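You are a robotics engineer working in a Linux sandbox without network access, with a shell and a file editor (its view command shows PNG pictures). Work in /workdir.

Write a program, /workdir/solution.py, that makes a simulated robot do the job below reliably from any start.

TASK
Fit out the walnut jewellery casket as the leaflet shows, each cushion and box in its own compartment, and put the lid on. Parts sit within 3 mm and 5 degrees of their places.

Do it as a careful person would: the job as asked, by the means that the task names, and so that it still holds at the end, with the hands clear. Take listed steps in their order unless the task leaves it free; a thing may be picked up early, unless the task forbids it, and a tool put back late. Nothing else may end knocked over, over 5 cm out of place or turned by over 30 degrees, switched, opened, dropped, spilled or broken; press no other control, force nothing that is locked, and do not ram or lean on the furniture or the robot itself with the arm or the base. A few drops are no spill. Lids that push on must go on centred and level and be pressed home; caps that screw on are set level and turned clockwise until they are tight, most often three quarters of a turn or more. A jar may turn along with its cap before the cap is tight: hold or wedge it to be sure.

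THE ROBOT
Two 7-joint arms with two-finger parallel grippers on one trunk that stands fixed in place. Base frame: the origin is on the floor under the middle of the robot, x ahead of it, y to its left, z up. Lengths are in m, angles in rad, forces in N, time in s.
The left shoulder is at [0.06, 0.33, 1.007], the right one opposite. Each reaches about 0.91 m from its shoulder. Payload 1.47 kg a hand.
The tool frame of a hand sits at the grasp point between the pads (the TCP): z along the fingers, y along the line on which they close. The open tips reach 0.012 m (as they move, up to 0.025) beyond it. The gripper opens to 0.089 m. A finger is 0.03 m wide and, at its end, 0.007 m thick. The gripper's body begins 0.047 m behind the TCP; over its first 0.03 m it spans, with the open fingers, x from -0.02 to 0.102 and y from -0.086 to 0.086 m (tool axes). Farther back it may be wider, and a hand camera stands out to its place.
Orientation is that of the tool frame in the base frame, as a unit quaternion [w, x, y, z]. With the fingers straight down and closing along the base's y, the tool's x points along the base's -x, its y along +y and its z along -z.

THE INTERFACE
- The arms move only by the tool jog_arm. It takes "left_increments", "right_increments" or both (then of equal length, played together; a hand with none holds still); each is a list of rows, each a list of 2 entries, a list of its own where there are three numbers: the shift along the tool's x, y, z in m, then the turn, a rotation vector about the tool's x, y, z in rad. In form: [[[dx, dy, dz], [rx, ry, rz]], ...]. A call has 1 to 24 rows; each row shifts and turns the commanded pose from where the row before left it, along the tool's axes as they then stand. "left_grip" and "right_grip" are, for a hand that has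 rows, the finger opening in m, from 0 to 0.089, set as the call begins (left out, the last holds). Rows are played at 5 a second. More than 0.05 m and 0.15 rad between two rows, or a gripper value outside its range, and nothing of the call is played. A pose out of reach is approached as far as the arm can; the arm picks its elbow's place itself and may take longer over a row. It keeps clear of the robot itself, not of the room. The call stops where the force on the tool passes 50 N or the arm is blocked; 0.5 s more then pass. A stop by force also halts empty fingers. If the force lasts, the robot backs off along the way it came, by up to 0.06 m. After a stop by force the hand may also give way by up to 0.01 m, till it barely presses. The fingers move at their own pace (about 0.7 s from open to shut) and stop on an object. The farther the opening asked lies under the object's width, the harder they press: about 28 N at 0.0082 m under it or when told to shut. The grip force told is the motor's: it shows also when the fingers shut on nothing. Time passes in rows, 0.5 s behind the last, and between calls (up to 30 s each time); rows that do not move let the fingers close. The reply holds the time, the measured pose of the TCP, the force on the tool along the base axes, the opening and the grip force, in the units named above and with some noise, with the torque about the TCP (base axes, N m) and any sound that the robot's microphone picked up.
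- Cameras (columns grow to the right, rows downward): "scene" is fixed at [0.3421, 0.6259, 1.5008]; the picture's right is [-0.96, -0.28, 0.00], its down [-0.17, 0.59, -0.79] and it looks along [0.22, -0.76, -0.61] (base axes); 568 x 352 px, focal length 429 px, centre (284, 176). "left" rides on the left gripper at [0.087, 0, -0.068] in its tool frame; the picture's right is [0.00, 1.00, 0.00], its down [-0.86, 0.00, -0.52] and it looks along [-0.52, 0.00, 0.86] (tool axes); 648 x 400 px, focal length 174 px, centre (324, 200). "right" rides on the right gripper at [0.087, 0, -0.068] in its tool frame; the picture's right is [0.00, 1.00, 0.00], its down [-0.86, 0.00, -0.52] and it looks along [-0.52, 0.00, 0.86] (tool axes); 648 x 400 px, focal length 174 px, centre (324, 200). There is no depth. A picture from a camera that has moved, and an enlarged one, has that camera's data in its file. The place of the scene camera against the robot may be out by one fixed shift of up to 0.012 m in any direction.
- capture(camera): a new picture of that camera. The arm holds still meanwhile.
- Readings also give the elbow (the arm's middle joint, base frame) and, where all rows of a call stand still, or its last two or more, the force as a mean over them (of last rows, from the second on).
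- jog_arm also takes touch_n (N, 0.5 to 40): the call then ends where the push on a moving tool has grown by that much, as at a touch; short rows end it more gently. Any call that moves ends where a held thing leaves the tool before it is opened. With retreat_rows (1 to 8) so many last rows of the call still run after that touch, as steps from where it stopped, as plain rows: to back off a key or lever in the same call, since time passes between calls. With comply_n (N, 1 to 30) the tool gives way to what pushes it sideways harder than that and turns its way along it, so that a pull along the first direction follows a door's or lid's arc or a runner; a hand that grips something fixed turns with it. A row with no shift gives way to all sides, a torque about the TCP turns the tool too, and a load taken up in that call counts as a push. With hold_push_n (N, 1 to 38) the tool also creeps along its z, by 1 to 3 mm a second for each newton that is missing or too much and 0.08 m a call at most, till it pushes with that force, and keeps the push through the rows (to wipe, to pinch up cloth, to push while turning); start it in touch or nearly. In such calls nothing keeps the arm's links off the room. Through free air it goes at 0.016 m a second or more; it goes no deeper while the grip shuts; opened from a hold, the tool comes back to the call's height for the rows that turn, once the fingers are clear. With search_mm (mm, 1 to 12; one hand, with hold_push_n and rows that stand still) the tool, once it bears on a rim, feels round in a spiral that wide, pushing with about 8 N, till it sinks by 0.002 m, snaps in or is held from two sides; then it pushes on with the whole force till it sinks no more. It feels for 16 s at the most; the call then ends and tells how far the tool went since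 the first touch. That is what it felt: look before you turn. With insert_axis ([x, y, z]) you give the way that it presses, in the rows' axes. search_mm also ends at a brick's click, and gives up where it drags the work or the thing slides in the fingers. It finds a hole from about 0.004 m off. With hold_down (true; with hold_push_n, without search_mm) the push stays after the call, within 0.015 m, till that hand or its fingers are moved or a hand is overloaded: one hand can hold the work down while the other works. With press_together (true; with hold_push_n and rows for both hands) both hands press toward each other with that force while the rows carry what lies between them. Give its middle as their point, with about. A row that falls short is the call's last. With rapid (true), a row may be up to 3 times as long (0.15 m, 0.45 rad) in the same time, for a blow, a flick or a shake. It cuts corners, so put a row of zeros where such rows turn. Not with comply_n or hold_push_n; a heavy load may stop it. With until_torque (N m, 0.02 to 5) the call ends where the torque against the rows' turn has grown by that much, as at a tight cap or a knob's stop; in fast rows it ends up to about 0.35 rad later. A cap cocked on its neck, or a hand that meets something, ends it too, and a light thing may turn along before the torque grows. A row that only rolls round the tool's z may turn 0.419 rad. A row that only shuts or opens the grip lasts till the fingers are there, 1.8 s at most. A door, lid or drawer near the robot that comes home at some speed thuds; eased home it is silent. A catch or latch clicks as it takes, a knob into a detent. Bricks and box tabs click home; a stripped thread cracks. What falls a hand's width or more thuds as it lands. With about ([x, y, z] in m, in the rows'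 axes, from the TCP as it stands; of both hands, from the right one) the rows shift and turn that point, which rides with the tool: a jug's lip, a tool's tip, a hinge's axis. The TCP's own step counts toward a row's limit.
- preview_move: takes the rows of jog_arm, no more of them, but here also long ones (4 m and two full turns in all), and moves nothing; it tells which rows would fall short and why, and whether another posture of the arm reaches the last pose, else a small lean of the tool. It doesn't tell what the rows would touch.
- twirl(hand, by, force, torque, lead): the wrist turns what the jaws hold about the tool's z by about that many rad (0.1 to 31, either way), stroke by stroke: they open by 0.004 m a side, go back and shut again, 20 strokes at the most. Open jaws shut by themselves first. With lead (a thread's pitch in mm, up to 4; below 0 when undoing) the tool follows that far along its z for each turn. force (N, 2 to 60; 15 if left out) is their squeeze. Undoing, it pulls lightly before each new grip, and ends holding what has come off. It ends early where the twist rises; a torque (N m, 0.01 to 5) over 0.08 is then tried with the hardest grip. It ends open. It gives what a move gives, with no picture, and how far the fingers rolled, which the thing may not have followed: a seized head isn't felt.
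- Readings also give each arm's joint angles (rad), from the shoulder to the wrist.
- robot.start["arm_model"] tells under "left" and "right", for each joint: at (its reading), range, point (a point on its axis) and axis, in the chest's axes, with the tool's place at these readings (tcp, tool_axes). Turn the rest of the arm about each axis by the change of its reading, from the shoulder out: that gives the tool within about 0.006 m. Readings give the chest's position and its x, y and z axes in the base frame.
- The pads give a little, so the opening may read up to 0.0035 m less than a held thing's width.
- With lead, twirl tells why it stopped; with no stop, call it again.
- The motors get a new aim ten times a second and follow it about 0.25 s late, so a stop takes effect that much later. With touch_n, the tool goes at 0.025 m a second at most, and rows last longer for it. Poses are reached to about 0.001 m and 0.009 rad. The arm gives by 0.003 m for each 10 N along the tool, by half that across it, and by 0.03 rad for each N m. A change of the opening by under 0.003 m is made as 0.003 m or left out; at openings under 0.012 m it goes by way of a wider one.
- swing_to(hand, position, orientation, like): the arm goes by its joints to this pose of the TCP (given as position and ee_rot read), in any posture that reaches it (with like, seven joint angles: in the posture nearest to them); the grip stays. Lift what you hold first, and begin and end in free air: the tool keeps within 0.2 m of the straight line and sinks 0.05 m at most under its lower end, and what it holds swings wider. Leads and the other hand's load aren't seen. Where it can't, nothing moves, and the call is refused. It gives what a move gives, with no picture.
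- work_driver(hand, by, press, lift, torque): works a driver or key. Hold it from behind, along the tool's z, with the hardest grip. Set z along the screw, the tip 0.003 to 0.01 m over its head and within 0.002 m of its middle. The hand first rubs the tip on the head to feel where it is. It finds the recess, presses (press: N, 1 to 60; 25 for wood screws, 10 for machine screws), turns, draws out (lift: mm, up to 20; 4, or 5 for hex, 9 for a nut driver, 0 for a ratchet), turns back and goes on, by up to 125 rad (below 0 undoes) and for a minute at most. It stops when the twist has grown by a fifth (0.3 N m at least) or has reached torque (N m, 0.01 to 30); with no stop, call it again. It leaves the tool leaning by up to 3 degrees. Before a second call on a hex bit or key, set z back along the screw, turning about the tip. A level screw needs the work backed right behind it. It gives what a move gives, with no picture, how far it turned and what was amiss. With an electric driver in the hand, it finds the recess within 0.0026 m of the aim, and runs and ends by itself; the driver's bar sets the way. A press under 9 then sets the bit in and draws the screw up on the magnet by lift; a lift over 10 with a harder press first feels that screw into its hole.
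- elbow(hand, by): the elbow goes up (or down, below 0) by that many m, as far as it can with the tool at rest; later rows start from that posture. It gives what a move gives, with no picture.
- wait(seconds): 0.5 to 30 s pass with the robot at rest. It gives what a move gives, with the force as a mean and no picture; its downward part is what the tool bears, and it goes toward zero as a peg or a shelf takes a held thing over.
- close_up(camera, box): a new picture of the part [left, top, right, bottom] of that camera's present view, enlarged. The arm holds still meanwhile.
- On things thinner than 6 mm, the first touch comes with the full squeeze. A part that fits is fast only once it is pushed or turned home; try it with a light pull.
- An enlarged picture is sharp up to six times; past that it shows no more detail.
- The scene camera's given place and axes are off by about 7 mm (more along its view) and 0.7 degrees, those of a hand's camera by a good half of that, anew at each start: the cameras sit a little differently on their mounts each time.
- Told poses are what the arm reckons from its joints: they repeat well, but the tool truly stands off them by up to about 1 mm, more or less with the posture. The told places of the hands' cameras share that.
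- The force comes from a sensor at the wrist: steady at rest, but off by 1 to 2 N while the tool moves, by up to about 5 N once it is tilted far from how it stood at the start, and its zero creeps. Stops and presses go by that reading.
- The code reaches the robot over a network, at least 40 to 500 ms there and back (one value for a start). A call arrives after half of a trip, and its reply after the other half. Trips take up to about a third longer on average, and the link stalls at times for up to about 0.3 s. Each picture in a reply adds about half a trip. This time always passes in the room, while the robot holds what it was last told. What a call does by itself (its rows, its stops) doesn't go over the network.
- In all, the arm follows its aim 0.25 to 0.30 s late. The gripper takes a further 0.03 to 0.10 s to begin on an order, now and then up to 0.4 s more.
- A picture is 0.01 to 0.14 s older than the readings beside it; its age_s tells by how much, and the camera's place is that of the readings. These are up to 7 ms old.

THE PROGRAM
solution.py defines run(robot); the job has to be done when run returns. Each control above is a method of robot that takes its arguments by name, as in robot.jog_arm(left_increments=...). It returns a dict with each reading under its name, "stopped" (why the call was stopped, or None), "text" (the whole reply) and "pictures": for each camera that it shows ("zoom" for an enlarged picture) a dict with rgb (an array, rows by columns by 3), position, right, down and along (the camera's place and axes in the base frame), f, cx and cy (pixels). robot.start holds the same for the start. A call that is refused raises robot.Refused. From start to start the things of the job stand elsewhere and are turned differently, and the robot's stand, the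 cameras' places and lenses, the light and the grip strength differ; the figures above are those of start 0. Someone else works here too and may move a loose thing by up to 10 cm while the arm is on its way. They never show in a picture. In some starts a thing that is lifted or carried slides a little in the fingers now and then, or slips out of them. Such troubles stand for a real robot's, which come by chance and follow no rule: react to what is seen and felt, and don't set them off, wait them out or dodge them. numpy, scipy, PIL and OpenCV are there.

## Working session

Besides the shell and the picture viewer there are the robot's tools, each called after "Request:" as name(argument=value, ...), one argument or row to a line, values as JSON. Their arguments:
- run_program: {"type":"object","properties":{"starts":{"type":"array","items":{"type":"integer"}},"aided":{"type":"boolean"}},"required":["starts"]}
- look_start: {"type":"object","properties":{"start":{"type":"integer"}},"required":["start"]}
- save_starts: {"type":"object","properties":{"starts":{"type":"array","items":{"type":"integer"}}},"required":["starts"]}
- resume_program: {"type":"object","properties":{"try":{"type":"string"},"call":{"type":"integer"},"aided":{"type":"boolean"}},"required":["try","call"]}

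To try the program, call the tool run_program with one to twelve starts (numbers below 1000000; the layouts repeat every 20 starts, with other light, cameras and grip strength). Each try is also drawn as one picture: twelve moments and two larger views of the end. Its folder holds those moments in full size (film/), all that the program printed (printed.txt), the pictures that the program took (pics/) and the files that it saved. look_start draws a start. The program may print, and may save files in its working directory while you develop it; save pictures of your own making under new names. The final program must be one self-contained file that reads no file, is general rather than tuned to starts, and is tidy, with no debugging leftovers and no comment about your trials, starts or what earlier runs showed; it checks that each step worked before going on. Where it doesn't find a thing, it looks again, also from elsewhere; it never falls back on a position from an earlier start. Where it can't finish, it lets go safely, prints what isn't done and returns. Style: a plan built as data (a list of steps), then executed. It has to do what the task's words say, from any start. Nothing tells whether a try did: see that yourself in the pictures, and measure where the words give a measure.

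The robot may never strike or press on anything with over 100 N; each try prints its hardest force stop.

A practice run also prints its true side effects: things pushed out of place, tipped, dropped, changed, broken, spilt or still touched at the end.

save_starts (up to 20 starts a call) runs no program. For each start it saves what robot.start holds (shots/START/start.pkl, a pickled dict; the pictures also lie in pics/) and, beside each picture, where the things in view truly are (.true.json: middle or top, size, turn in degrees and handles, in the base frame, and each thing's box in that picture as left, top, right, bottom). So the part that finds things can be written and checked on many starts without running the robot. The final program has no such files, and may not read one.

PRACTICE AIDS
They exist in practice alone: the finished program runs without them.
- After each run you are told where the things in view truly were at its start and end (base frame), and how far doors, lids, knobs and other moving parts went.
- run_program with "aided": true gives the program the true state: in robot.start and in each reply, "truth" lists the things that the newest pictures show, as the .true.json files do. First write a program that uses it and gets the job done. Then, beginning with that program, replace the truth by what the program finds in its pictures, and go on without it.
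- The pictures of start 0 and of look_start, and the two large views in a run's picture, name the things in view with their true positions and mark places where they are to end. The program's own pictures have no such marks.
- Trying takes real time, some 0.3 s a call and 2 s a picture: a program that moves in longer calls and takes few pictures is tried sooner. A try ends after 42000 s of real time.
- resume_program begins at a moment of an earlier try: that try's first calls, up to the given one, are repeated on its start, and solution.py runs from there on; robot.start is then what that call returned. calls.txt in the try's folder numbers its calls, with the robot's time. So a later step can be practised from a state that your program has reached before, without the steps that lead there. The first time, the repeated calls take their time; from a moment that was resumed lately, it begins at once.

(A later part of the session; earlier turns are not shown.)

View /workdir/v/scenes0.png

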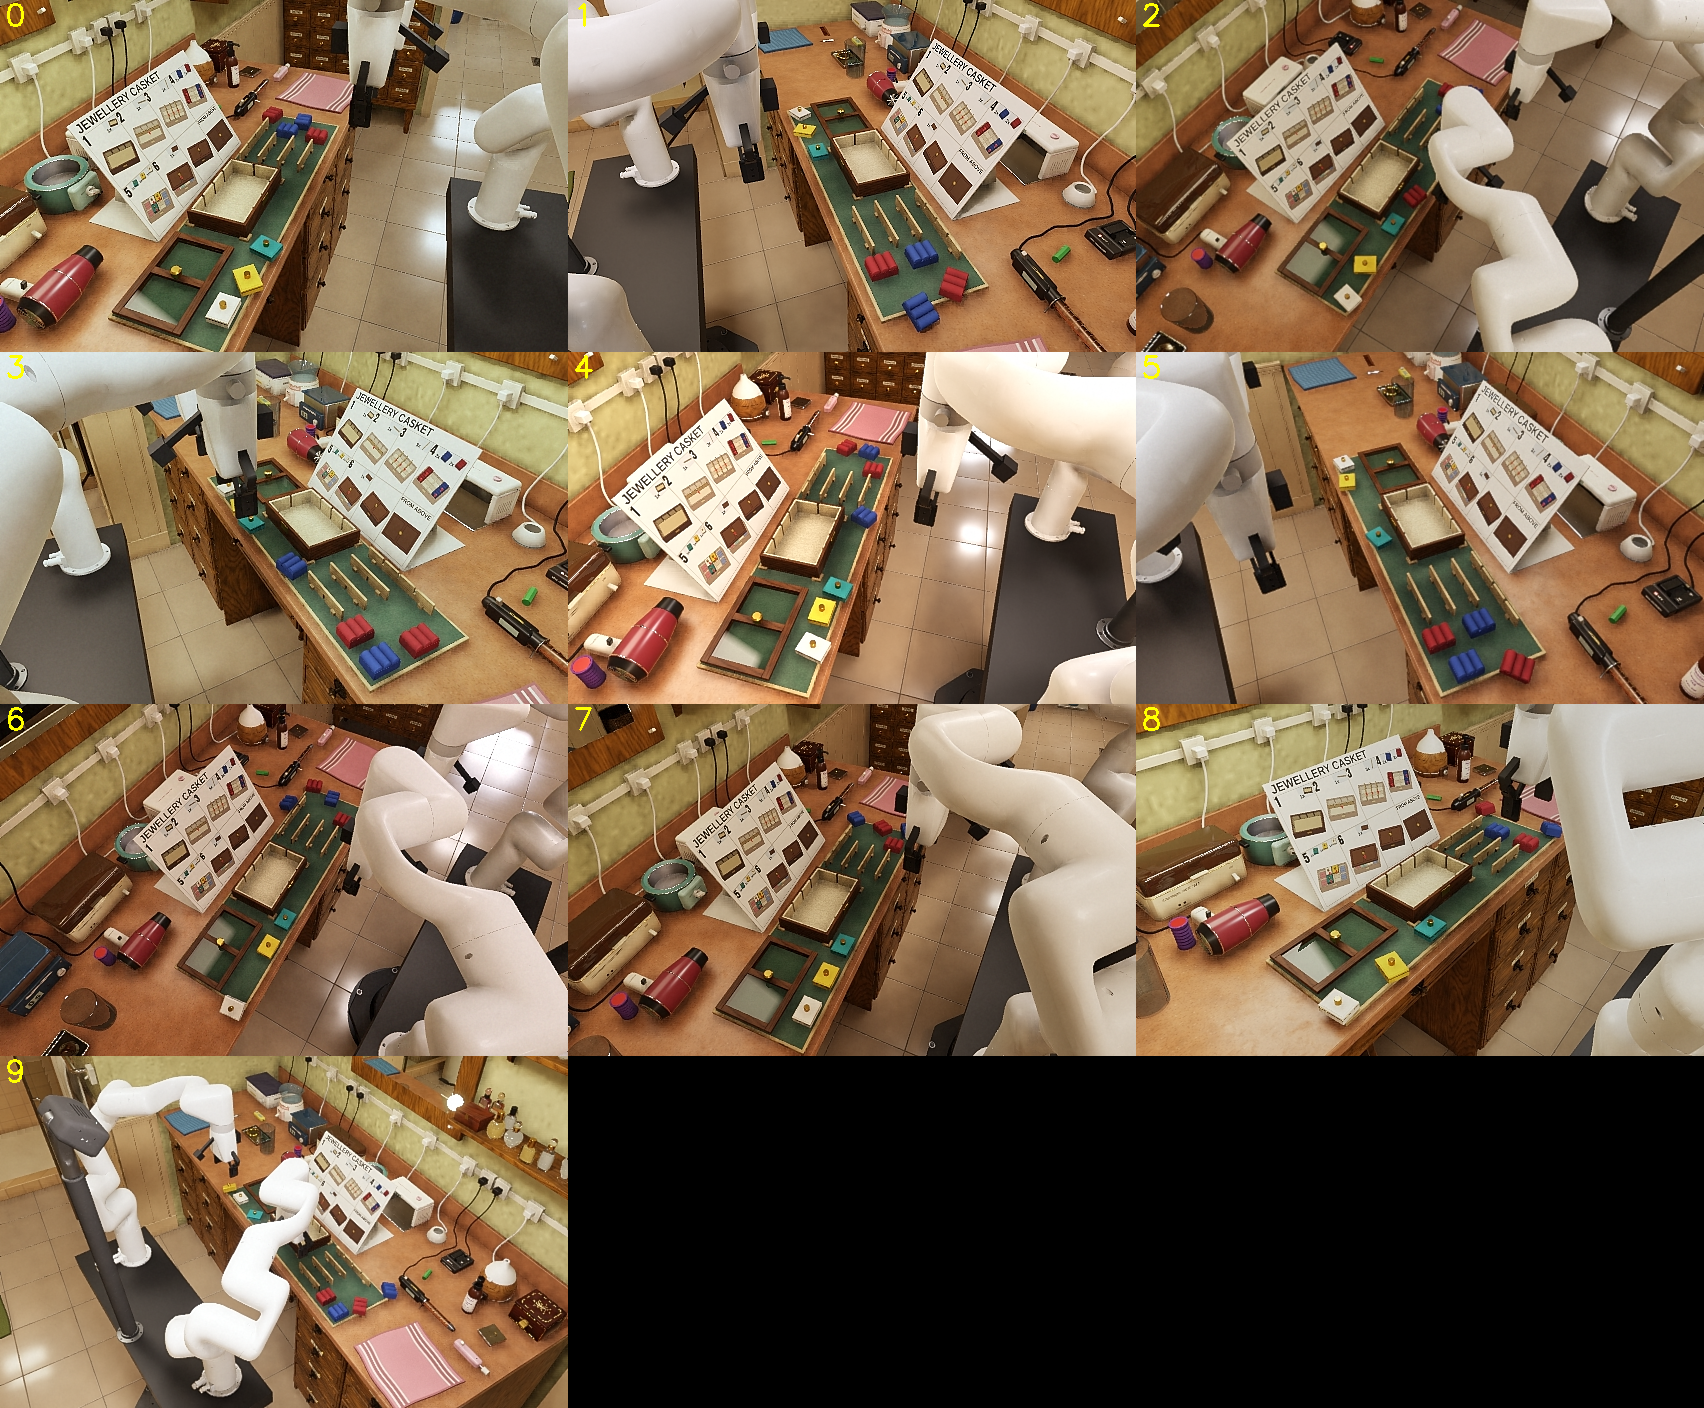

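View /workdir/v/scenes1.png

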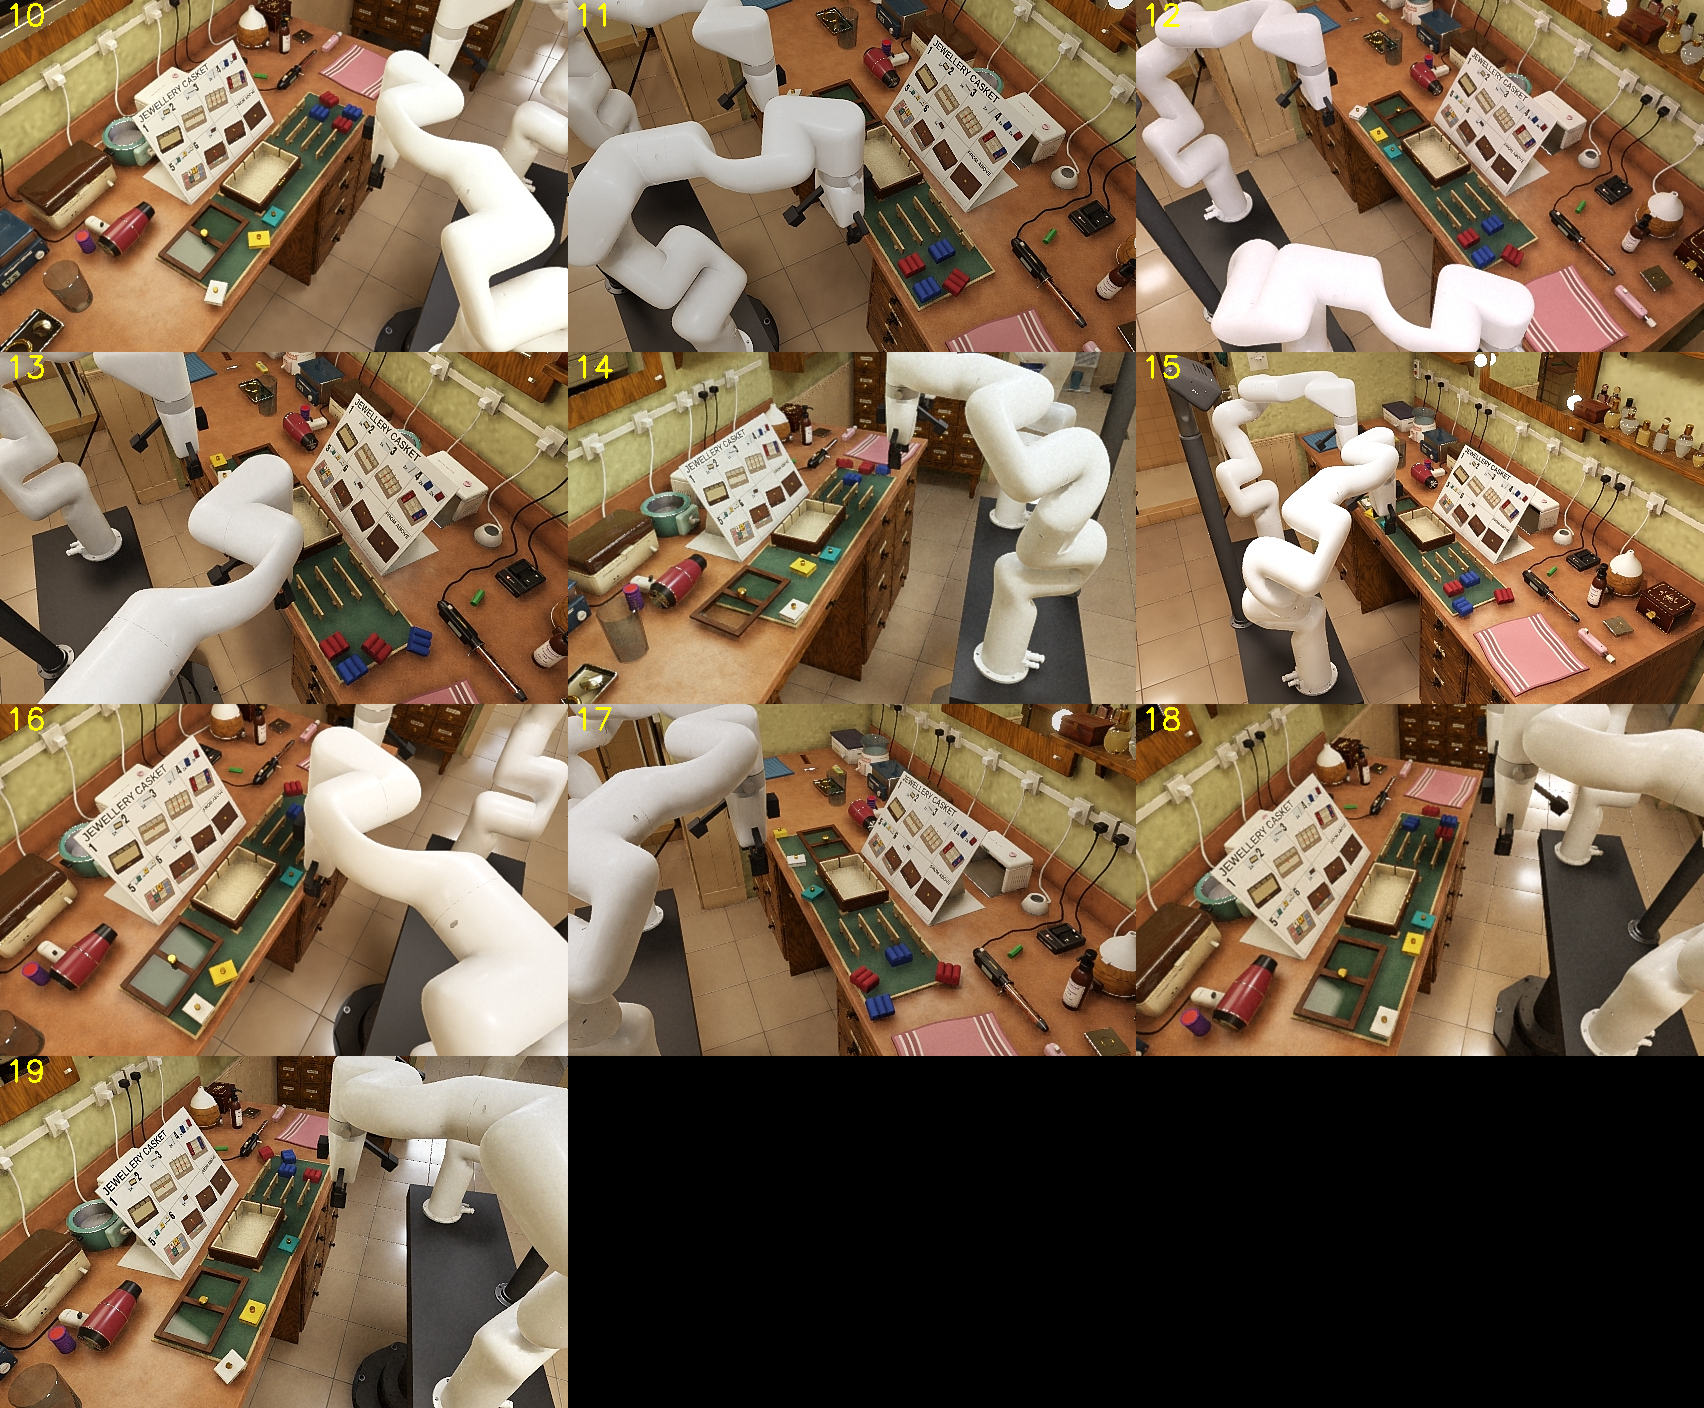

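```bash
cd /workdir && cat > rel.py <<'E'
import json,numpy as np
for s in range(20):
    T={}
    for c in ('scene','left','right'):
        for x in json.load(open(f'/workdir/shots/{s}/pics/000_{c}.true.json'))['things']:
            if 'size' not in x:
                print('odd',s,x); continue
            T[(x['name'],tuple(x['centre']))]=x
    L=[x for x in T.values() if x['name']=='long divider'][0]
    a=np.radians(L['yaw']+90); R=np.array([[np.cos(a),np.sin(a)],[-np.sin(a),np.cos(a)]])
    C=[x for x in T.values() if 'walnut' in x['name']]
    c=np.array(C[0]['centre'][:2]) if C else np.array(L['centre'][:2])+R.T@[-0.067,0.254]
    out=[]
    for x in T.values():
        p=R@(np.array(x['centre'][:2])-c)*1000
        if s>1 and ('divider' in x['name'] or 'casket' in x['name']): 
            if 'lid' not in x['name']: continue
        out.append(f"{x['name'].split()[-1][:3]}({p[0]:.0f},{p[1]:.0f},{(x['yaw']-L['yaw']+180)%360-180:.0f}"+(f",T{x['tilt']}" if x['tilt'] else '')+(f",z{(x['foot_top_z'][0]-L['foot_top_z'][0])*1000:.0f}" if abs(x['foot_top_z'][0]-L['foot_top_z'][0])>.0015 else '')+")")
    print(s,c.round(3),L['yaw'],L['foot_top_z'][0],' '.join(out))
E
python3 rel.py
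```

```text
0 [ 0.671 -0.102] -94.0 0.828 div(67,-254,0) div(14,-220,0) div(-41,-219,0) div(-96,-219,0) cus(-95,-325,0) cus(70,-399,-100) cus(-5,-324,0) cus(-33,-390,94) box(-107,290,90) box(-120,213,132) box(-123,125,-13) lid(11,255,0)
1 [0.627 0.045] -89.0 0.838 div(68,-254,0) div(15,-219,0) div(-40,-220,0) div(-95,-220,0) cus(-95,-325,0) cus(22,-410,46) cus(-5,-325,0) cus(-64,-442,100,T20,z-12) box(-107,319,-67) box(-116,215,145) box(-108,100,90) lid(9,255,0) cas(0,0,0) boa(-25,-30,0,z-12)
2 [0.635 0.038] -86.0 0.836 cus(-114,-3,74) cus(-10,-396,0) cus(-39,-329,74) cus(-80,-440,-178,T36,z-13) box(-116,333,-13) box(-105,237,-149) box(-106,102,90) lid(13,256,0)
3 [0.607 0.105] -84.0 0.837 cus(-96,-325,0) cus(-6,-396,0) cus(-113,-110,103) cus(-97,-397,0) box(-109,263,10) box(-118,165,75) box(-123,81,100) lid(11,255,0)
4 [0.651 0.068] -84.0 0.838 cus(-97,-326,0) cus(13,-425,69) cus(-122,-114,158) cus(-62,-419,167) box(-116,279,-11) box(-106,195,90) box(-121,129,-9) lid(12,254,0)
5 [0.699 0.048] -95.0 0.829 cus(-95,-323,0) cus(18,-436,134,T20,z-13) cus(-5,-324,0) cus(-71,-399,0) box(-109,330,99) box(-124,240,-105) box(-114,-8,105) lid(14,256,0)
6 [0.628 0.123] -85.0 0.83 cus(-96,-326,0) cus(68,-428,-165) cus(113,-313,-93,T20,z-12) cus(-18,-403,-80) box(-112,381,8,T25,z-13) box(-108,194,90) box(-108,100,90) lid(10,255,0)
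7 [0.603 0.151] -86.0 0.834 cus(-94,-325,0) cus(-28,-400,-34) cus(76,-414,143) cus(-114,-421,119) box(-108,290,90) box(-108,195,90) box(-107,100,90) lid(10,256,0)
8 [0.617 0.123] -86.0 0.829 cus(-97,-325,0) cus(98,-428,147,T19,z-13) cus(-7,-325,0) cus(-116,-437,128,T20,z-13) box(-109,358,-174) box(-119,232,161) box(-107,100,90) lid(11,255,0)
9 [ 0.606 -0.019] -96.0 0.83 cus(-95,-326,0) cus(-19,-413,46) cus(111,-407,-121,T15,z-13) cus(-95,-397,0) box(-108,289,90) box(-118,379,158,T23,z-13) box(-108,165,134) lid(10,254,0)
10 [0.714 0.07 ] -96.0 0.824 cus(-94,-325,0) cus(3,-413,165) cus(-3,-334,0) cus(-94,-397,0) box(-114,368,112) box(-116,183,38) box(-107,100,90) lid(10,256,0)
11 [ 0.664 -0.088] -94.0 0.832 cus(-99,-324,0) cus(-25,-413,22) cus(-8,-324,0) cus(-99,-396,0) box(-115,382,58,T18,z-13) box(-121,174,-93) box(-106,101,90) lid(12,255,0)
odd 12 {'name': 'rose face cloth', 'centre': [0.667, -0.578, 0.817], 'corners': [[0.535, -0.682, 0.818], [0.775, -0.715, 0.818], [0.806, -0.478, 0.818], [0.566, -0.445, 0.818]], 'top_z': 0.818, 'own_corners': [[0.775, -0.715, 0.818], [0.806, -0.478, 0.818], [0.566, -0.445, 0.818], [0.535, -0.682, 0.818]], 'lies_open': 1.0, 'box': [387, 263, 494, 352]}
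odd 12 {'name': 'rose face cloth', 'centre': [0.667, -0.578, 0.817], 'corners': [[0.535, -0.682, 0.818], [0.775, -0.715, 0.818], [0.806, -0.478, 0.818], [0.566, -0.445, 0.818]], 'top_z': 0.818, 'own_corners': [[0.775, -0.715, 0.818], [0.806, -0.478, 0.818], [0.566, -0.445, 0.818], [0.535, -0.682, 0.818]], 'lies_open': 1.0, 'box': [19, 206, 149, 270]}
odd 12 {'name': 'rose face cloth', 'centre': [0.667, -0.578, 0.817], 'corners': [[0.535, -0.682, 0.818], [0.775, -0.715, 0.818], [0.806, -0.478, 0.818], [0.566, -0.445, 0.818]], 'top_z': 0.818, 'own_corners': [[0.775, -0.715, 0.818], [0.806, -0.478, 0.818], [0.566, -0.445, 0.818], [0.535, -0.682, 0.818]], 'lies_open': 1.0, 'box': [299, 223, 393, 286]}
12 [0.697 0.069] -91.0 0.827 cus(-96,-324,0) cus(-22,-438,115,T20,z-13) cus(-6,-324,0) cus(-97,-396,0) box(-111,341,30) box(-104,196,90) box(-104,101,90) lid(14,256,0)
odd 13 {'name': 'roller drawer', 'centre': [0.616, -0.278, 0.708], 'handles': [[0.483, -0.283, 0.707]], 'moves': 'slides', 'axis': [-1.0, -0.04, 0.0], 'now': 0.0, 'shut_open': [0.0, 0.24], 'box': [293, 274, 338, 352]}
odd 13 {'name': 'roller drawer', 'centre': [0.616, -0.278, 0.708], 'handles': [[0.483, -0.283, 0.707]], 'moves': 'slides', 'axis': [-1.0, -0.04, 0.0], 'now': 0.0, 'shut_open': [0.0, 0.24], 'box': [127, 172, 244, 187]}
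odd 13 {'name': 'roller drawer', 'centre': [0.616, -0.278, 0.708], 'handles': [[0.483, -0.283, 0.707]], 'moves': 'slides', 'axis': [-1.0, -0.04, 0.0], 'now': 0.0, 'shut_open': [0.0, 0.24], 'box': [245, 161, 357, 176]}
13 [0.613 0.06 ] -88.0 0.841 cus(-106,-357,-176) cus(-23,-405,108) cus(74,-437,48,T21,z-13) cus(-99,-419,-176) box(-122,273,73) box(-111,358,88) box(-119,-102,-81) lid(10,255,0)
14 [0.634 0.066] -95.0 0.834 cus(-20,-428,88) cus(71,-438,-139,T20,z-13) cus(-4,-326,0) cus(-80,-445,-90,T19,z-13) box(-115,332,-99) box(-62,175,-10) box(-107,99,90) lid(23,338,-5)
15 [0.606 0.095] -85.0 0.828 cus(-82,-336,178) cus(47,-443,-15,T21,z-13) cus(-8,-325,0) cus(-101,-421,95) box(-105,291,90) box(-124,207,113) box(-107,101,90) lid(12,255,0)
odd 16 {'name': 'roller drawer', 'centre': [0.569, -0.281, 0.695], 'handles': [[0.437, -0.267, 0.694]], 'moves': 'slides', 'axis': [-0.99, 0.1, 0.0], 'now': 0.0, 'shut_open': [0.0, 0.24]}
odd 16 {'name': 'roller drawer', 'centre': [0.569, -0.281, 0.695], 'handles': [[0.437, -0.267, 0.694]], 'moves': 'slides', 'axis': [-0.99, 0.1, 0.0], 'now': 0.0, 'shut_open': [0.0, 0.24], 'box': [135, 152, 253, 170]}
odd 16 {'name': 'roller drawer', 'centre': [0.569, -0.281, 0.695], 'handles': [[0.437, -0.267, 0.694]], 'moves': 'slides', 'axis': [-0.99, 0.1, 0.0], 'now': 0.0, 'shut_open': [0.0, 0.24], 'box': [259, 145, 366, 159]}
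16 [0.615 0.053] -96.0 0.828 cus(-96,-325,0) cus(59,-413,42) cus(-6,-324,0) cus(-86,-415,-149) box(-108,315,-4) box(-107,218,54) box(-109,-104,89) lid(10,255,0)
17 [0.668 0.121] -89.0 0.839 cus(-118,-365,113) cus(73,-425,142) cus(-8,-325,0) cus(-117,-449,-4,T21,z-13) box(-112,189,-11) box(-109,388,-96,T17,z-12) box(-120,4,-151) lid(12,255,0)
18 [0.653 0.088] -96.0 0.839 cus(-98,-325,0) cus(-20,-449,-9,T18,z-13) cus(25,-350,81) cus(-97,-396,0) box(-116,330,-92) box(-120,123,-89) box(-125,45,174) lid(11,255,0)
19 [0.631 0.009] -96.0 0.824 cus(-94,-326,0) cus(105,-411,-50,T18,z-12) cus(-4,-325,0) cus(18,-408,123) box(-114,377,66,T21,z-12) box(-109,239,87) box(-119,2,-97) lid(9,255,0)
```

```bash
cd /workdir && cat > base.py <<'E'
import numpy as np, cv2, pickle
from scipy.spatial.transform import Rotation as Rot

def quat_R(q): return Rot.from_quat([q[1],q[2],q[3],q[0]]).as_matrix()
DOWN=np.diag([-1.,1,-1])
def Rz(a): return Rot.from_rotvec([0,0,a]).as_matrix()
def Ry(a): return Rot.from_rotvec([0,a,0]).as_matrix()
def Rx(a): return Rot.from_rotvec([a,0,0]).as_matrix()
class B:
    def __init__(s,robot):
        s.r=robot; s.last=robot.start; s.log=[]
    def pose(s,h): return np.array(s.last[h+'_position']),quat_R(s.last[h+'_ee_rot'])
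    def rows(s,p0,R0,p,R,step=.045,ang=.14):
        rv=Rot.from_matrix(R0.T@R).as_rotvec()
        n=max(1,int(np.ceil(max(np.linalg.norm(p-p0)/step,np.linalg.norm(rv)/ang))))
        out=[];Rc=R0
        for i in range(n):
            out.append([list(map(float,Rc.T@(p-p0)/n)),list(map(float,rv/n))]); Rc=Rc@Rot.from_rotvec(rv/n).as_matrix()
        return out
    def go(s,h,p,R=None,grip=None,step=.045,still=0,**k):
        p0,R0=s.pose(h)
        if R is None:R=R0
        rows=s.rows(p0,R0,np.array(p,float),R,step)+[[[0,0,0],[0,0,0]]]*still
        while rows:
            a={h+'_increments':rows[:24]}; rows=rows[24:]
            if grip is not None:a[h+'_grip']=grip
            s.last=s.r.jog_arm(**a,**k)
            if s.last['stopped']: print('STOP',s.last['stopped']);break
        q,Rq=s.pose(h)
        print(h,'t',s.last['clock'],'at',q,'err',((q-p)*1000).round(1),np.degrees(Rot.from_matrix(R.T@Rq).as_rotvec()).round(2),'F',s.last[h+'_contact_force'],'gap',s.last[h+'_finger_gap'],s.last[h+'_finger_force'],list(s.last.get('pictures',{})))
        return s.last
    def zoom(s,cam,box,name):
        r=s.r.close_up(camera=cam,box=[int(round(b)) for b in box]); p=r['pictures']['zoom']
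        print(name,box,{a:(b if a!='rgb' else b.shape) for a,b in p.items()})
        cv2.imwrite(name+'.png',p['rgb'][:,:,::-1]); pickle.dump(r,open(name+'.pkl','wb')); return p
    def cap(s,cam,name):
        r=s.r.capture(camera=cam); p=r['pictures'][cam]
        cv2.imwrite(name+'.png',p['rgb'][:,:,::-1]); pickle.dump(r,open(name+'.pkl','wb')); return p
def proj(c,P):
    d=np.array(P)-c['position']; z=d@c['along']
    return np.stack([c['cx']+c['f']*(d@c['right'])/z,c['cy']+c['f']*(d@c['down'])/z],-1)
def boxat(c,P,w,h=None):
    u=proj(c,P); H,W=c['rgb'].shape[:2]; h=h or w*H/W
    l=np.clip(u[0]-w/2,0,W-w);t=np.clip(u[1]-h/2,0,H-h)
    return [l,t,l+w,t+h]
E
cat base.py > solution.py; cat >> solution.py <<'E'
def run(robot):
    b=B(robot)
    print(robot.start['truth'])
    sc=robot.start['pictures']['scene']
    C=np.array([.627,.045,.882])
    b.zoom('scene',boxat(sc,C,110),'z_scene_casket')
    b.zoom('scene',boxat(sc,[.62,-.19,.85],140),'z_scene_div')
    b.zoom('scene',boxat(sc,[.6,-.34,.85],140),'z_scene_cush')
    b.go('left',[.40,.35,1.1])
    r=b.go('right',[.58,.045,1.1]); print(r['text'])
    c=b.cap('right','c1')
    b.go('right',[.60,.045,1.02],Ry(-.3)@DOWN)
    c=b.cap('right','c2')
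    b.zoom('right',[170,160,480,350],'z_leaf')
    b.zoom('right',[220,180,328,247],'z_leaf1')
    b.go('right',[.627,.045,.96],DOWN)
    c=b.cap('right','c3')
    b.zoom('right',boxat(c,C,320),'z_casket')
    b.go('right',[.62,-.19,.96],DOWN)
    c=b.cap('right','c4')
    b.zoom('right',boxat(c,[.62,-.19,.85],300),'z_div')
    b.go('right',[.6,-.34,.96],DOWN)
    c=b.cap('right','c5')
    b.zoom('right',boxat(c,[.6,-.34,.85],300),'z_cush')
    b.go('left',[.58,.28,.96],DOWN)
    c=b.cap('left','c6')
    b.zoom('left',boxat(c,[.58,.28,.85],360),'z_lid')
E
```

```text
(no output)
```

Request:
run_program(
  starts=[1],
  aided=true,
)

```text
start 1: the program ran to its end; ended at 22 s after 22 calls; force stops 0; side effects: none; picture: runs/002_start1/film.png
truly, at the start (base frame, m): long divider middle [0.699, -0.208, 0.853], turned -89.0 degrees; short divider middle [0.646, -0.174, 0.853], turned -89.0 degrees; short divider middle [0.591, -0.176, 0.853], turned -89.0 degrees; short divider middle [0.536, -0.177, 0.853], turned -89.0 degrees; ring cushion middle [0.538, -0.282, 0.853], turned -89.0 degrees; ring cushion middle [0.656, -0.365, 0.853], turned -43.0 degrees; ring cushion middle [0.628, -0.28, 0.853], turned -89.0 degrees; ring cushion middle [0.571, -0.398, 0.85], turned 11.0 degrees; enamel earring box middle [0.514, 0.362, 0.854], turned -156.0 degrees; enamel earring box middle [0.507, 0.258, 0.854], turned 56.0 degrees; enamel earring box middle [0.517, 0.143, 0.854], turned 1.0 degrees; glazed casket lid middle [0.632, 0.3, 0.856], turned -89.0 degrees; walnut jewellery casket middle [0.627, 0.045, 0.86], turned -89.0 degrees; casket work board middle [0.603, 0.015, 0.837], turned -89.0 degrees
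truly, at the end (base frame, m): long divider middle [0.699, -0.208, 0.853], turned -89.0 degrees; short divider middle [0.646, -0.174, 0.853], turned -89.0 degrees; short divider middle [0.591, -0.176, 0.853], turned -89.0 degrees; short divider middle [0.536, -0.177, 0.853], turned -89.0 degrees; ring cushion middle [0.538, -0.282, 0.853], turned -89.0 degrees; ring cushion middle [0.656, -0.365, 0.853], turned -43.0 degrees; ring cushion middle [0.628, -0.28, 0.853], turned -89.0 degrees; ring cushion middle [0.571, -0.398, 0.85], turned 11.0 degrees; enamel earring box middle [0.514, 0.362, 0.854], turned -156.0 degrees; enamel earring box middle [0.507, 0.258, 0.854], turned 56.0 degrees; enamel earring box middle [0.517, 0.143, 0.854], turned 1.0 degrees; glazed casket lid middle [0.632, 0.3, 0.856], turned -89.0 degrees; curling wand switch middle [0.815, -0.361, 0.871], turned to -0.0 degrees (shut 0.0, open 50.0); roller drawer middle [0.624, -0.292, 0.705], slid to 0.0 (shut 0.0, open 0.24); curling wand middle [0.823, -0.46, 0.845], turned -89.0 degrees; walnut jewellery casket middle [0.627, 0.045, 0.86], turned -89.0 degrees
truly, parts that move: wide middle drawer slides from 0 (shut) to 240 (open) mm: 0 at the start, 0 to 0 on the way, 0 at the end; curling wand switch turns from 0 (shut) to 50 (open) degrees: -0 at the start, -0 to -0 on the way, -0 at the end; roller drawer slides from 0 (shut) to 240 (open) mm: 0 at the start, 0 to 0 on the way, 0 at the end
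.    , -0.0051]), 'down': array([0.6635, 0.003 , 0.7482]), 'along': array([ 0.7482, -0.0042, -0.6635]), 'f': 363.8, 'cx': 321.9, 'cy': 85.0, 'age_s': 0.053, 'rgb': (400, 648, 3)}
z_leaf1 [220, 180, 328, 247] {'position': array([0.4978, 0.0436, 1.0589]), 'right': array([ 0.0012,  1.    , -0.0051]), 'down': array([0.6635, 0.003 , 0.7482]), 'along': array([ 0.7482, -0.0043, -0.6635]), 'f': 1039.0, 'cx': 622.5, 'cy': 119.4, 'age_s': 0.053, 'rgb': (400, 648, 3)}
right t 11.8 at [0.6254 0.0461 0.9604] err [-1.6  1.1  0.4] [-0.23  0.    0.11] F [-0.1, 0.1, -0.3] gap 0.0887 0.1 []
z_casket [np.float64(164.17414900928185), np.float64(101.94437398107787), np.float64(484.17414900928185), np.float64(299.4752381786087)] {'position': array([0.5381, 0.0448, 1.0284]), 'right': array([0.0023, 1.    , 0.0026]), 'down': array([ 0.8564, -0.0034,  0.5163]), 'along': array([ 0.5163,  0.0011, -0.8564]), 'f': 352.4, 'cx': 324.0, 'cy': 199.0, 'age_s': 0.046, 'rgb': (400, 648, 3)}
right t 15.1 at [ 0.6211 -0.1893  0.9593] err [ 1.1  0.7 -0.7] [ 0.    0.11 -0.34] F [-0.6, -0.2, -0.1] gap 0.0887 0.0 []
z_div [np.float64(174.38169033508433), np.float64(91.8553472436633), np.float64(474.38169033508433), np.float64(277.0405324288485)] {'position': array([ 0.534 , -0.1909,  1.0275]), 'right': array([-4.3e-03,  1.0e+00, -1.0e-04]), 'down': array([0.8574, 0.0036, 0.5146]), 'along': array([ 0.5146,  0.0022, -0.8574]), 'f': 375.9, 'cx': 324.0, 'cy': 233.5, 'age_s': 0.028, 'rgb': (400, 648, 3)}
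right t 17.2 at [ 0.5991 -0.338   0.9604] err [-0.9  2.   0.4] [ 0.    0.11 -0.34] F [-0.4, 0.4, 0.0] gap 0.0887 0.0 []
z_cush [np.float64(175.69723427728883), np.float64(93.04715855798109), np.float64(475.6972342772888), np.float64(278.23234374316627)] {'position': array([ 0.5127, -0.341 ,  1.0289]), 'right': array([ 3.8e-03,  1.0e+00, -2.0e-04]), 'down': array([ 0.8566, -0.0032,  0.516 ]), 'along': array([ 0.516 , -0.0021, -0.8566]), 'f': 375.9, 'cx': 319.7, 'cy': 231.3, 'age_s': 0.035, 'rgb': (400, 648, 3)}
left t 21.3 at [0.5795 0.2819 0.9605] err [-0.5  1.9  0.5] [0. 0. 0.] F [0.0, -0.1, -0.3] gap 0.0887 0.0 []
z_lid [np.float64(142.76333889331755), np.float64(73.68080492342429), np.float64(502.76333889331755), np.float64(295.90302714564655)] {'position': array([0.4922, 0.2817, 1.0296]), 'right': array([ 1.7e-03,  1.0e+00, -7.0e-04]), 'down': array([ 0.857 , -0.0011,  0.5154]), 'along': array([ 0.5154, -0.0015, -0.857 ]), 'f': 313.3, 'cx': 325.8, 'cy': 227.0, 'age_s': 0.041, 'rgb': (400, 648, 3)}
```

```bash
cd /workdir && ls -R runs/002_start1; cat runs/002_start1/printed.txt | cut -c1-1500 | tail -n +2 | head -50; cat runs/002_start1/calls.txt | cut -c1-200
```

```text
runs/002_start1:
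c1.pkl
c1.png
c2.pkl
c2.png
c3.pkl
c3.png
c4.pkl
c4.png
c5.pkl
c5.png
c6.pkl
c6.png
calls.txt
film
film.png
pics
printed.txt
solution.py
z_casket.pkl
z_casket.png
z_cush.pkl
z_cush.png
z_div.pkl
z_div.png
z_leaf.pkl
z_leaf.png
z_leaf1.pkl
z_leaf1.png
z_lid.pkl
z_lid.png
z_scene_casket.pkl
z_scene_casket.png
z_scene_cush.pkl
z_scene_cush.png
z_scene_div.pkl
z_scene_div.png

runs/002_start1/film:
00_0s.png
01_0s.png
02_6s.png
03_6s.png
04_6s.png
05_12s.png
06_12s.png
07_17s.png
08_17s.png
09_17s.png
10_22s.png
11_22s.png

runs/002_start1/pics:
000_left.json
000_left.png
000_right.json
000_right.png
000_scene.json
000_scene.png
001_zoom.json
001_zoom.png
002_zoom.json
002_zoom.png
003_zoom.json
003_zoom.png
007_right.json
007_right.png
009_right.json
009_right.png
010_zoom.json
010_zoom.png
011_zoom.json
011_zoom.png
014_right.json
014_right.png
015_zoom.json
015_zoom.png
017_right.json
017_right.png
018_zoom.json
018_zoom.png
021_right.json
021_right.png
022_zoom.json
022_zoom.png
024_left.json
024_left.png
025_zoom.json
025_zoom.png
z_scene_casket [np.float64(244.39867874918707), np.float64(122.30932990791739), np.float64(354.39867874918707), np.float64(190.4783439924244)] {'position': array([ 0.3315, -0.7442,  1.5037]), 'right': array([ 0.9521, -0.3057,  0.    ]), 'down': array([-0.1934, -0.6023, -0.7744]), 'along': array([ 0.2368,  0.7374, -0.6326]), 'f': 2073.4, 'cx': 206.5, 'cy': 279.3, 'age_s': 0.025, 'rgb': (352, 568, 3)}
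z_scene_div [np.float64(261.45869591679866), np.float64(185.20599296344426), np.float64(401.45869591679866), np.float64(271.966556343726)] {'position': array([ 0.3315, -0.7442,  1.5037]), 'right': array([ 0.9521, -0.3057,  0.    ]), 'down': array([-0.1934, -0.6023, -0.7744]), 'along': array([ 0.2368,  0.7374, -0.6326]), 'f': 1624.6, 'cx': 93.8, 'cy': -36.4, 'age_s': 0.048, 'rgb': (352, 568, 3)}
z_scene_cush [np.float64(282.40845102064907), np.float64(241.82869620305274), np.float64(422.40845102064907), np.float64(328.5892595833344)] {'position': array([ 0.3315, -0.7442,  1.5037]), 'right': array([ 0.9521, -0.3057,  0.    ]), 'down': array([-0.1934, -0.6023, -0.7744]), 'along': array([ 0.2368,  0.7374, -0.6326]), 'f': 1624.6, 'cx': 8.9, 'cy': -267.0, 'age_s': 0.028, 'rgb': (352, 568, 3)}
left t 3.4 at [0.4003 0.3496 1.0997] err [ 0.3 -0.4 -0.3] [0. 0. 0.] F [0.1, -0.2, -0.1] gap 0.0887 0.0 []
right t 6.2 at [0.5703 0.0359 1.1005] err [-9.7 -9.1  0.5] [0. 0. 0.] F [0.0, 0.0, 0.0] gap 0.0887 0.0 []
clock: 6.2
left_position: [0.3999, 0.3493, 1.0999]
left_ee_rot: [0.0, 0.0, 1.0, 0.0]
left_contact_force: [0.1, -0.3, -0.1]
left_torque: [0.05, 0.03, 0.0]
left_finger_gap: 0.0887
left_finger_force: 0.1
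left_joint angles: [0.7, -0.564, -0.541, 2.087, -0.278, 1.552, -2.906]
left_elbow: [-0.0131, 0.4271, 1.2791]
right_position: [0.5703, 0.0359, 1.1005]
right_ee_rot: [0.0, 0.0, 1.0, 0.0]
right_contact_force: [0.0, 0.0, 0.0]
right_torque: [0.0, 0.01, 0.0]
right_finger_gap: 0.0887
right_finger_force: 0.0
right_joint angles: [0.757, 0.852, -0.567, 0.429, 0.443, 1.911, -2.625]
right_elbow: [0.261, -0.1788, 1.1672]
right hand out of reach, approached as far as the arm can: row 9 (row 9: the arm is stretched; short by 0.013 m and 0.0 rad)
right joints allow a turn about the tool's z of: [5.76, -0.524]
chest position: [0.0001, 0.0001, 1.0071]
chest axes: [[1.0, 0.0, 0.0], [0.0, 1.0, 0.0], [0.0, 0.0, 1.0]]
right t 8.8 at [0.6014 0.0443 1.02  ] err [ 1.4 -0.7  0. ] [ 0.23 -0.19 -0.03] F [0.4, -0.2, -0.8] gap 0.0887 0.0 []
z_leaf [170, 160, 480, 350] {'position': array([0.4978, 0.0437, 1.0589]), 'right': array([ 0.0011,  1.    , -0.0051]), 'down': array([0.6635, 0.003 , 0.7482]), 'along': array([ 0.7482, -0.0042, -0.6635]), 'f': 363.8, 'cx': 321.9, 'cy': 85.0, 'age_s': 0.053, 'rgb': (400, 648, 3)}
z_leaf1 [220, 180, 328, 247] {'position': array([0.4978, 0.0436, 1.0589]), 'right': array([ 0.0012,  1.    , -0.0051]), 'down': array([0.6635, 0.003 , 0.7482]), 'along': array([ 0.7482, -0.0043, -0.6635]), 'f': 1039.0, 'cx': 622.5, 'cy': 119.4, 'age_s': 0.053, 'rgb': (400, 648, 3)}
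right t 11.8 at [0.6254 0.0461 0.9604] err [-1.6  1.1  0.4] [-0.23  0.    0.11] F [-0.1, 0.1, -0.3] gap 0.0887 0.1 []
z_casket [np.float64(164.17414900928185), np.float64(101.94437398107787), np.float64(484.17414900928185), np.float64(299.4752381786087)] {'position': array([0.5381, 0.0448, 1.0284]), 'right': array([0.0023, 1.    , 0.0026]), 'down': array([ 0.8564, -0.0034,  0.5163]), 'along': array([ 0.5163,  0.0011, -0.8564]), 'f': 352.4, 'cx': 324.0, 'cy': 199.0, 'age_s': 0.046, 'rgb': (400, 648, 3)}
right t 15.1 at [ 0.6211 -0.1893  0.9593] err [ 1.1  0.7 -0.7] [ 0.    0.11 -0.34] F [-0.6, -0.2, -0.1] gap 0.0887 0.0 []
z_div [np.float64(174.38169033508433), np.float64(91.8553472436633), np.float64(474.38169033508433), np.float64(277.0405324288485)] {'position': array([ 0.534 , -0.1909,  1.0275]), 'right': array([-4.3e-03,  1.0e+00, -1.0e-04]), 'down': array([0.8574, 0.0036, 0.5146]), 'along': array([ 0.5146,  0.0022, -0.8574]), 'f': 375.9, 'cx': 324.0, 'cy': 233.5, 'age_s': 0.028, 'rgb': (400, 648, 3)}
right t 17.2 at [ 0.5991 -0.338   0.9604] err [-0.9  2.   0.4] [ 0.    0.11 -0.34] F [-0.4, 0.4, 0.0] gap 0.0887 0.0 []
z_cush [np.float64(175.69723427728883), np.float64(93.04715855798109), np.float64(475.6972342772888), np.float64(278.23234374316627)] {'position': array([ 0.5127, -0.341 ,  1.0289]), 'right': array([ 3.8e-03,  1.0e+00, -2.0e-04]), 'down': array([ 0.8566, -0.0032,  0.516 ]), 'along': array([ 0.516 , -0.0021, -0.8566]), 'f': 375.9, 'cx': 319.7, 'cy': 231.3, 'age_s': 0.035, 'rgb': (400, 648, 3)}
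left t 21.3 at [0.5795 0.2819 0.9605] err [-0.5  1.9  0.5] [0. 0. 0.] F [0.0, -0.1, -0.3] gap 0.0887 0.0 []
z_lid [np.float64(142.76333889331755), np.float64(73.68080492342429), np.float64(502.76333889331755), np.float64(295.90302714564655)] {'position': array([0.4922, 0.2817, 1.0296]), 'right': array([ 1.7e-03,  1.0e+00, -7.0e-04]), 'down': array([ 0.857 , -0.0011,  0.5154]), 'along': array([ 0.5154, -0.0015, -0.857 ]), 'f': 313.3, 'cx': 325.8, 'cy': 227.0, 'age_s': 0.041, 'rgb': (400, 648, 3)}
1 0.1 s close_up
2 0.4 s close_up
3 0.7 s close_up
4 3.4 s jog_arm
5 6.2 s jog_arm
6 6.4 s capture
7 8.8 s jog_arm
8 8.9 s capture
9 9.2 s close_up
10 9.5 s close_up
11 11.8 s jog_arm
12 12.0 s capture
13 12.3 s close_up
14 15.1 s jog_arm
15 15.3 s capture
16 15.6 s close_up
17 17.2 s jog_arm
18 17.4 s capture
19 17.7 s close_up
20 21.3 s jog_arm
21 21.5 s capture
22 21.8 s close_up
```

View /workdir/runs/002_start1/film.png

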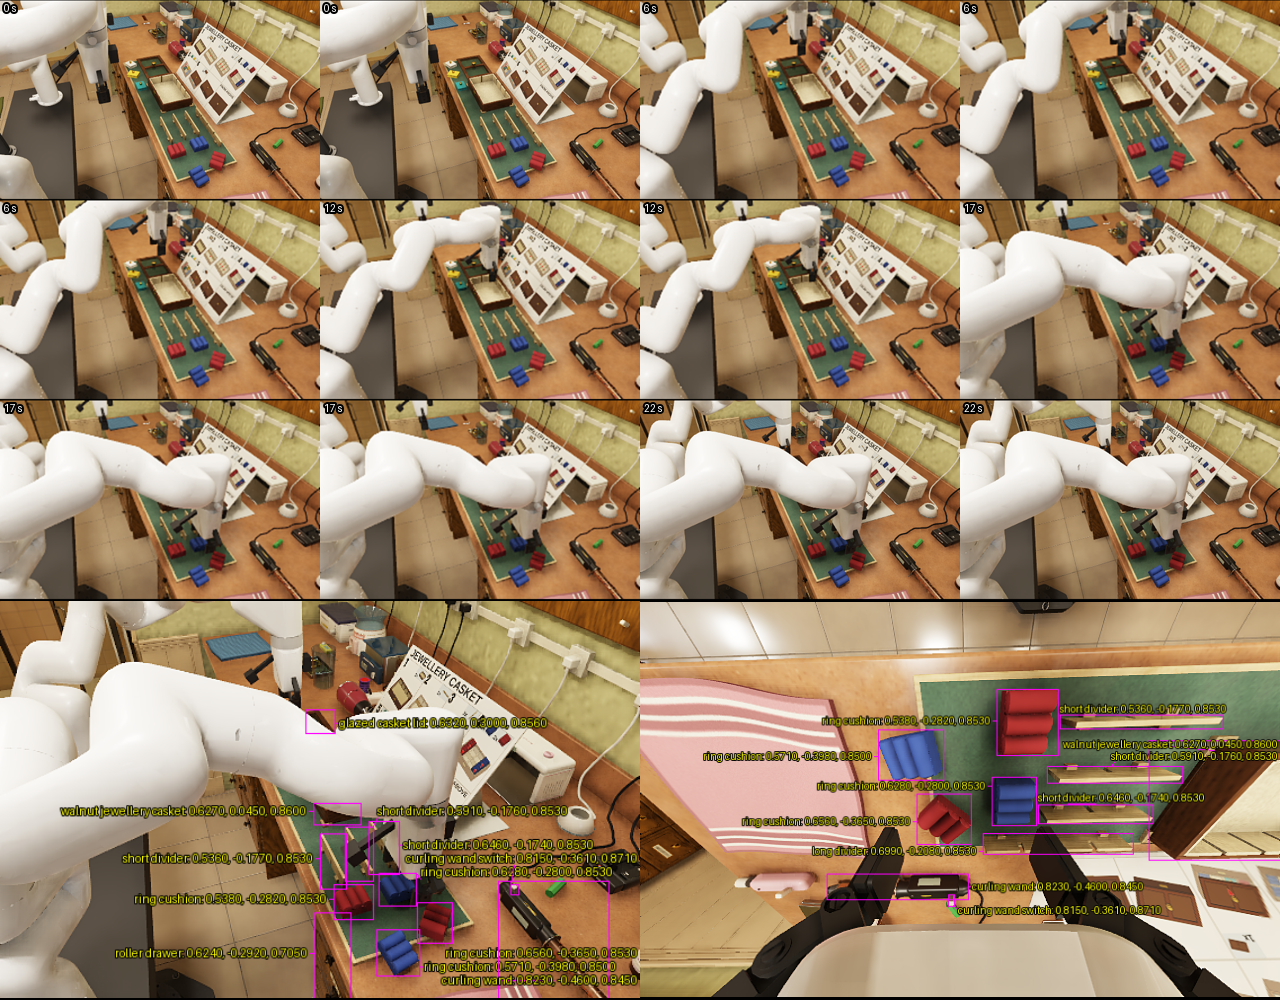

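```bash
cd /workdir && cat > mont.py <<'E'
import sys,cv2,numpy as np
# mont.py out cols flip files...
out,cols,flip=sys.argv[1],int(sys.argv[2]),int(sys.argv[3])
ims=[]
for f in sys.argv[4:]:
    im=cv2.imread(f); im=cv2.resize(im,(648,400),interpolation=cv2.INTER_AREA) if im.shape[:2]!=(400,648) else im
    if flip: im=im[::-1,::-1].copy()
    cv2.putText(im,f.split('/')[-1],(3,14),0,.5,(0,255,255),1); ims.append(im)
while len(ims)%cols: ims.append(ims[0]*0)
cv2.imwrite(out,np.vstack([np.hstack(ims[i:i+cols]) for i in range(0,len(ims),cols)]))
E
cd runs/002_start1; python3 ../../mont.py ../../v/a.png 2 1 c1.png c2.png z_leaf.png z_casket.png z_div.png z_cush.png z_lid.png c3.png;  python3 ../../mont.py ../../v/b.png 2 0 z_scene_*.png
```

```text
(no output)
```

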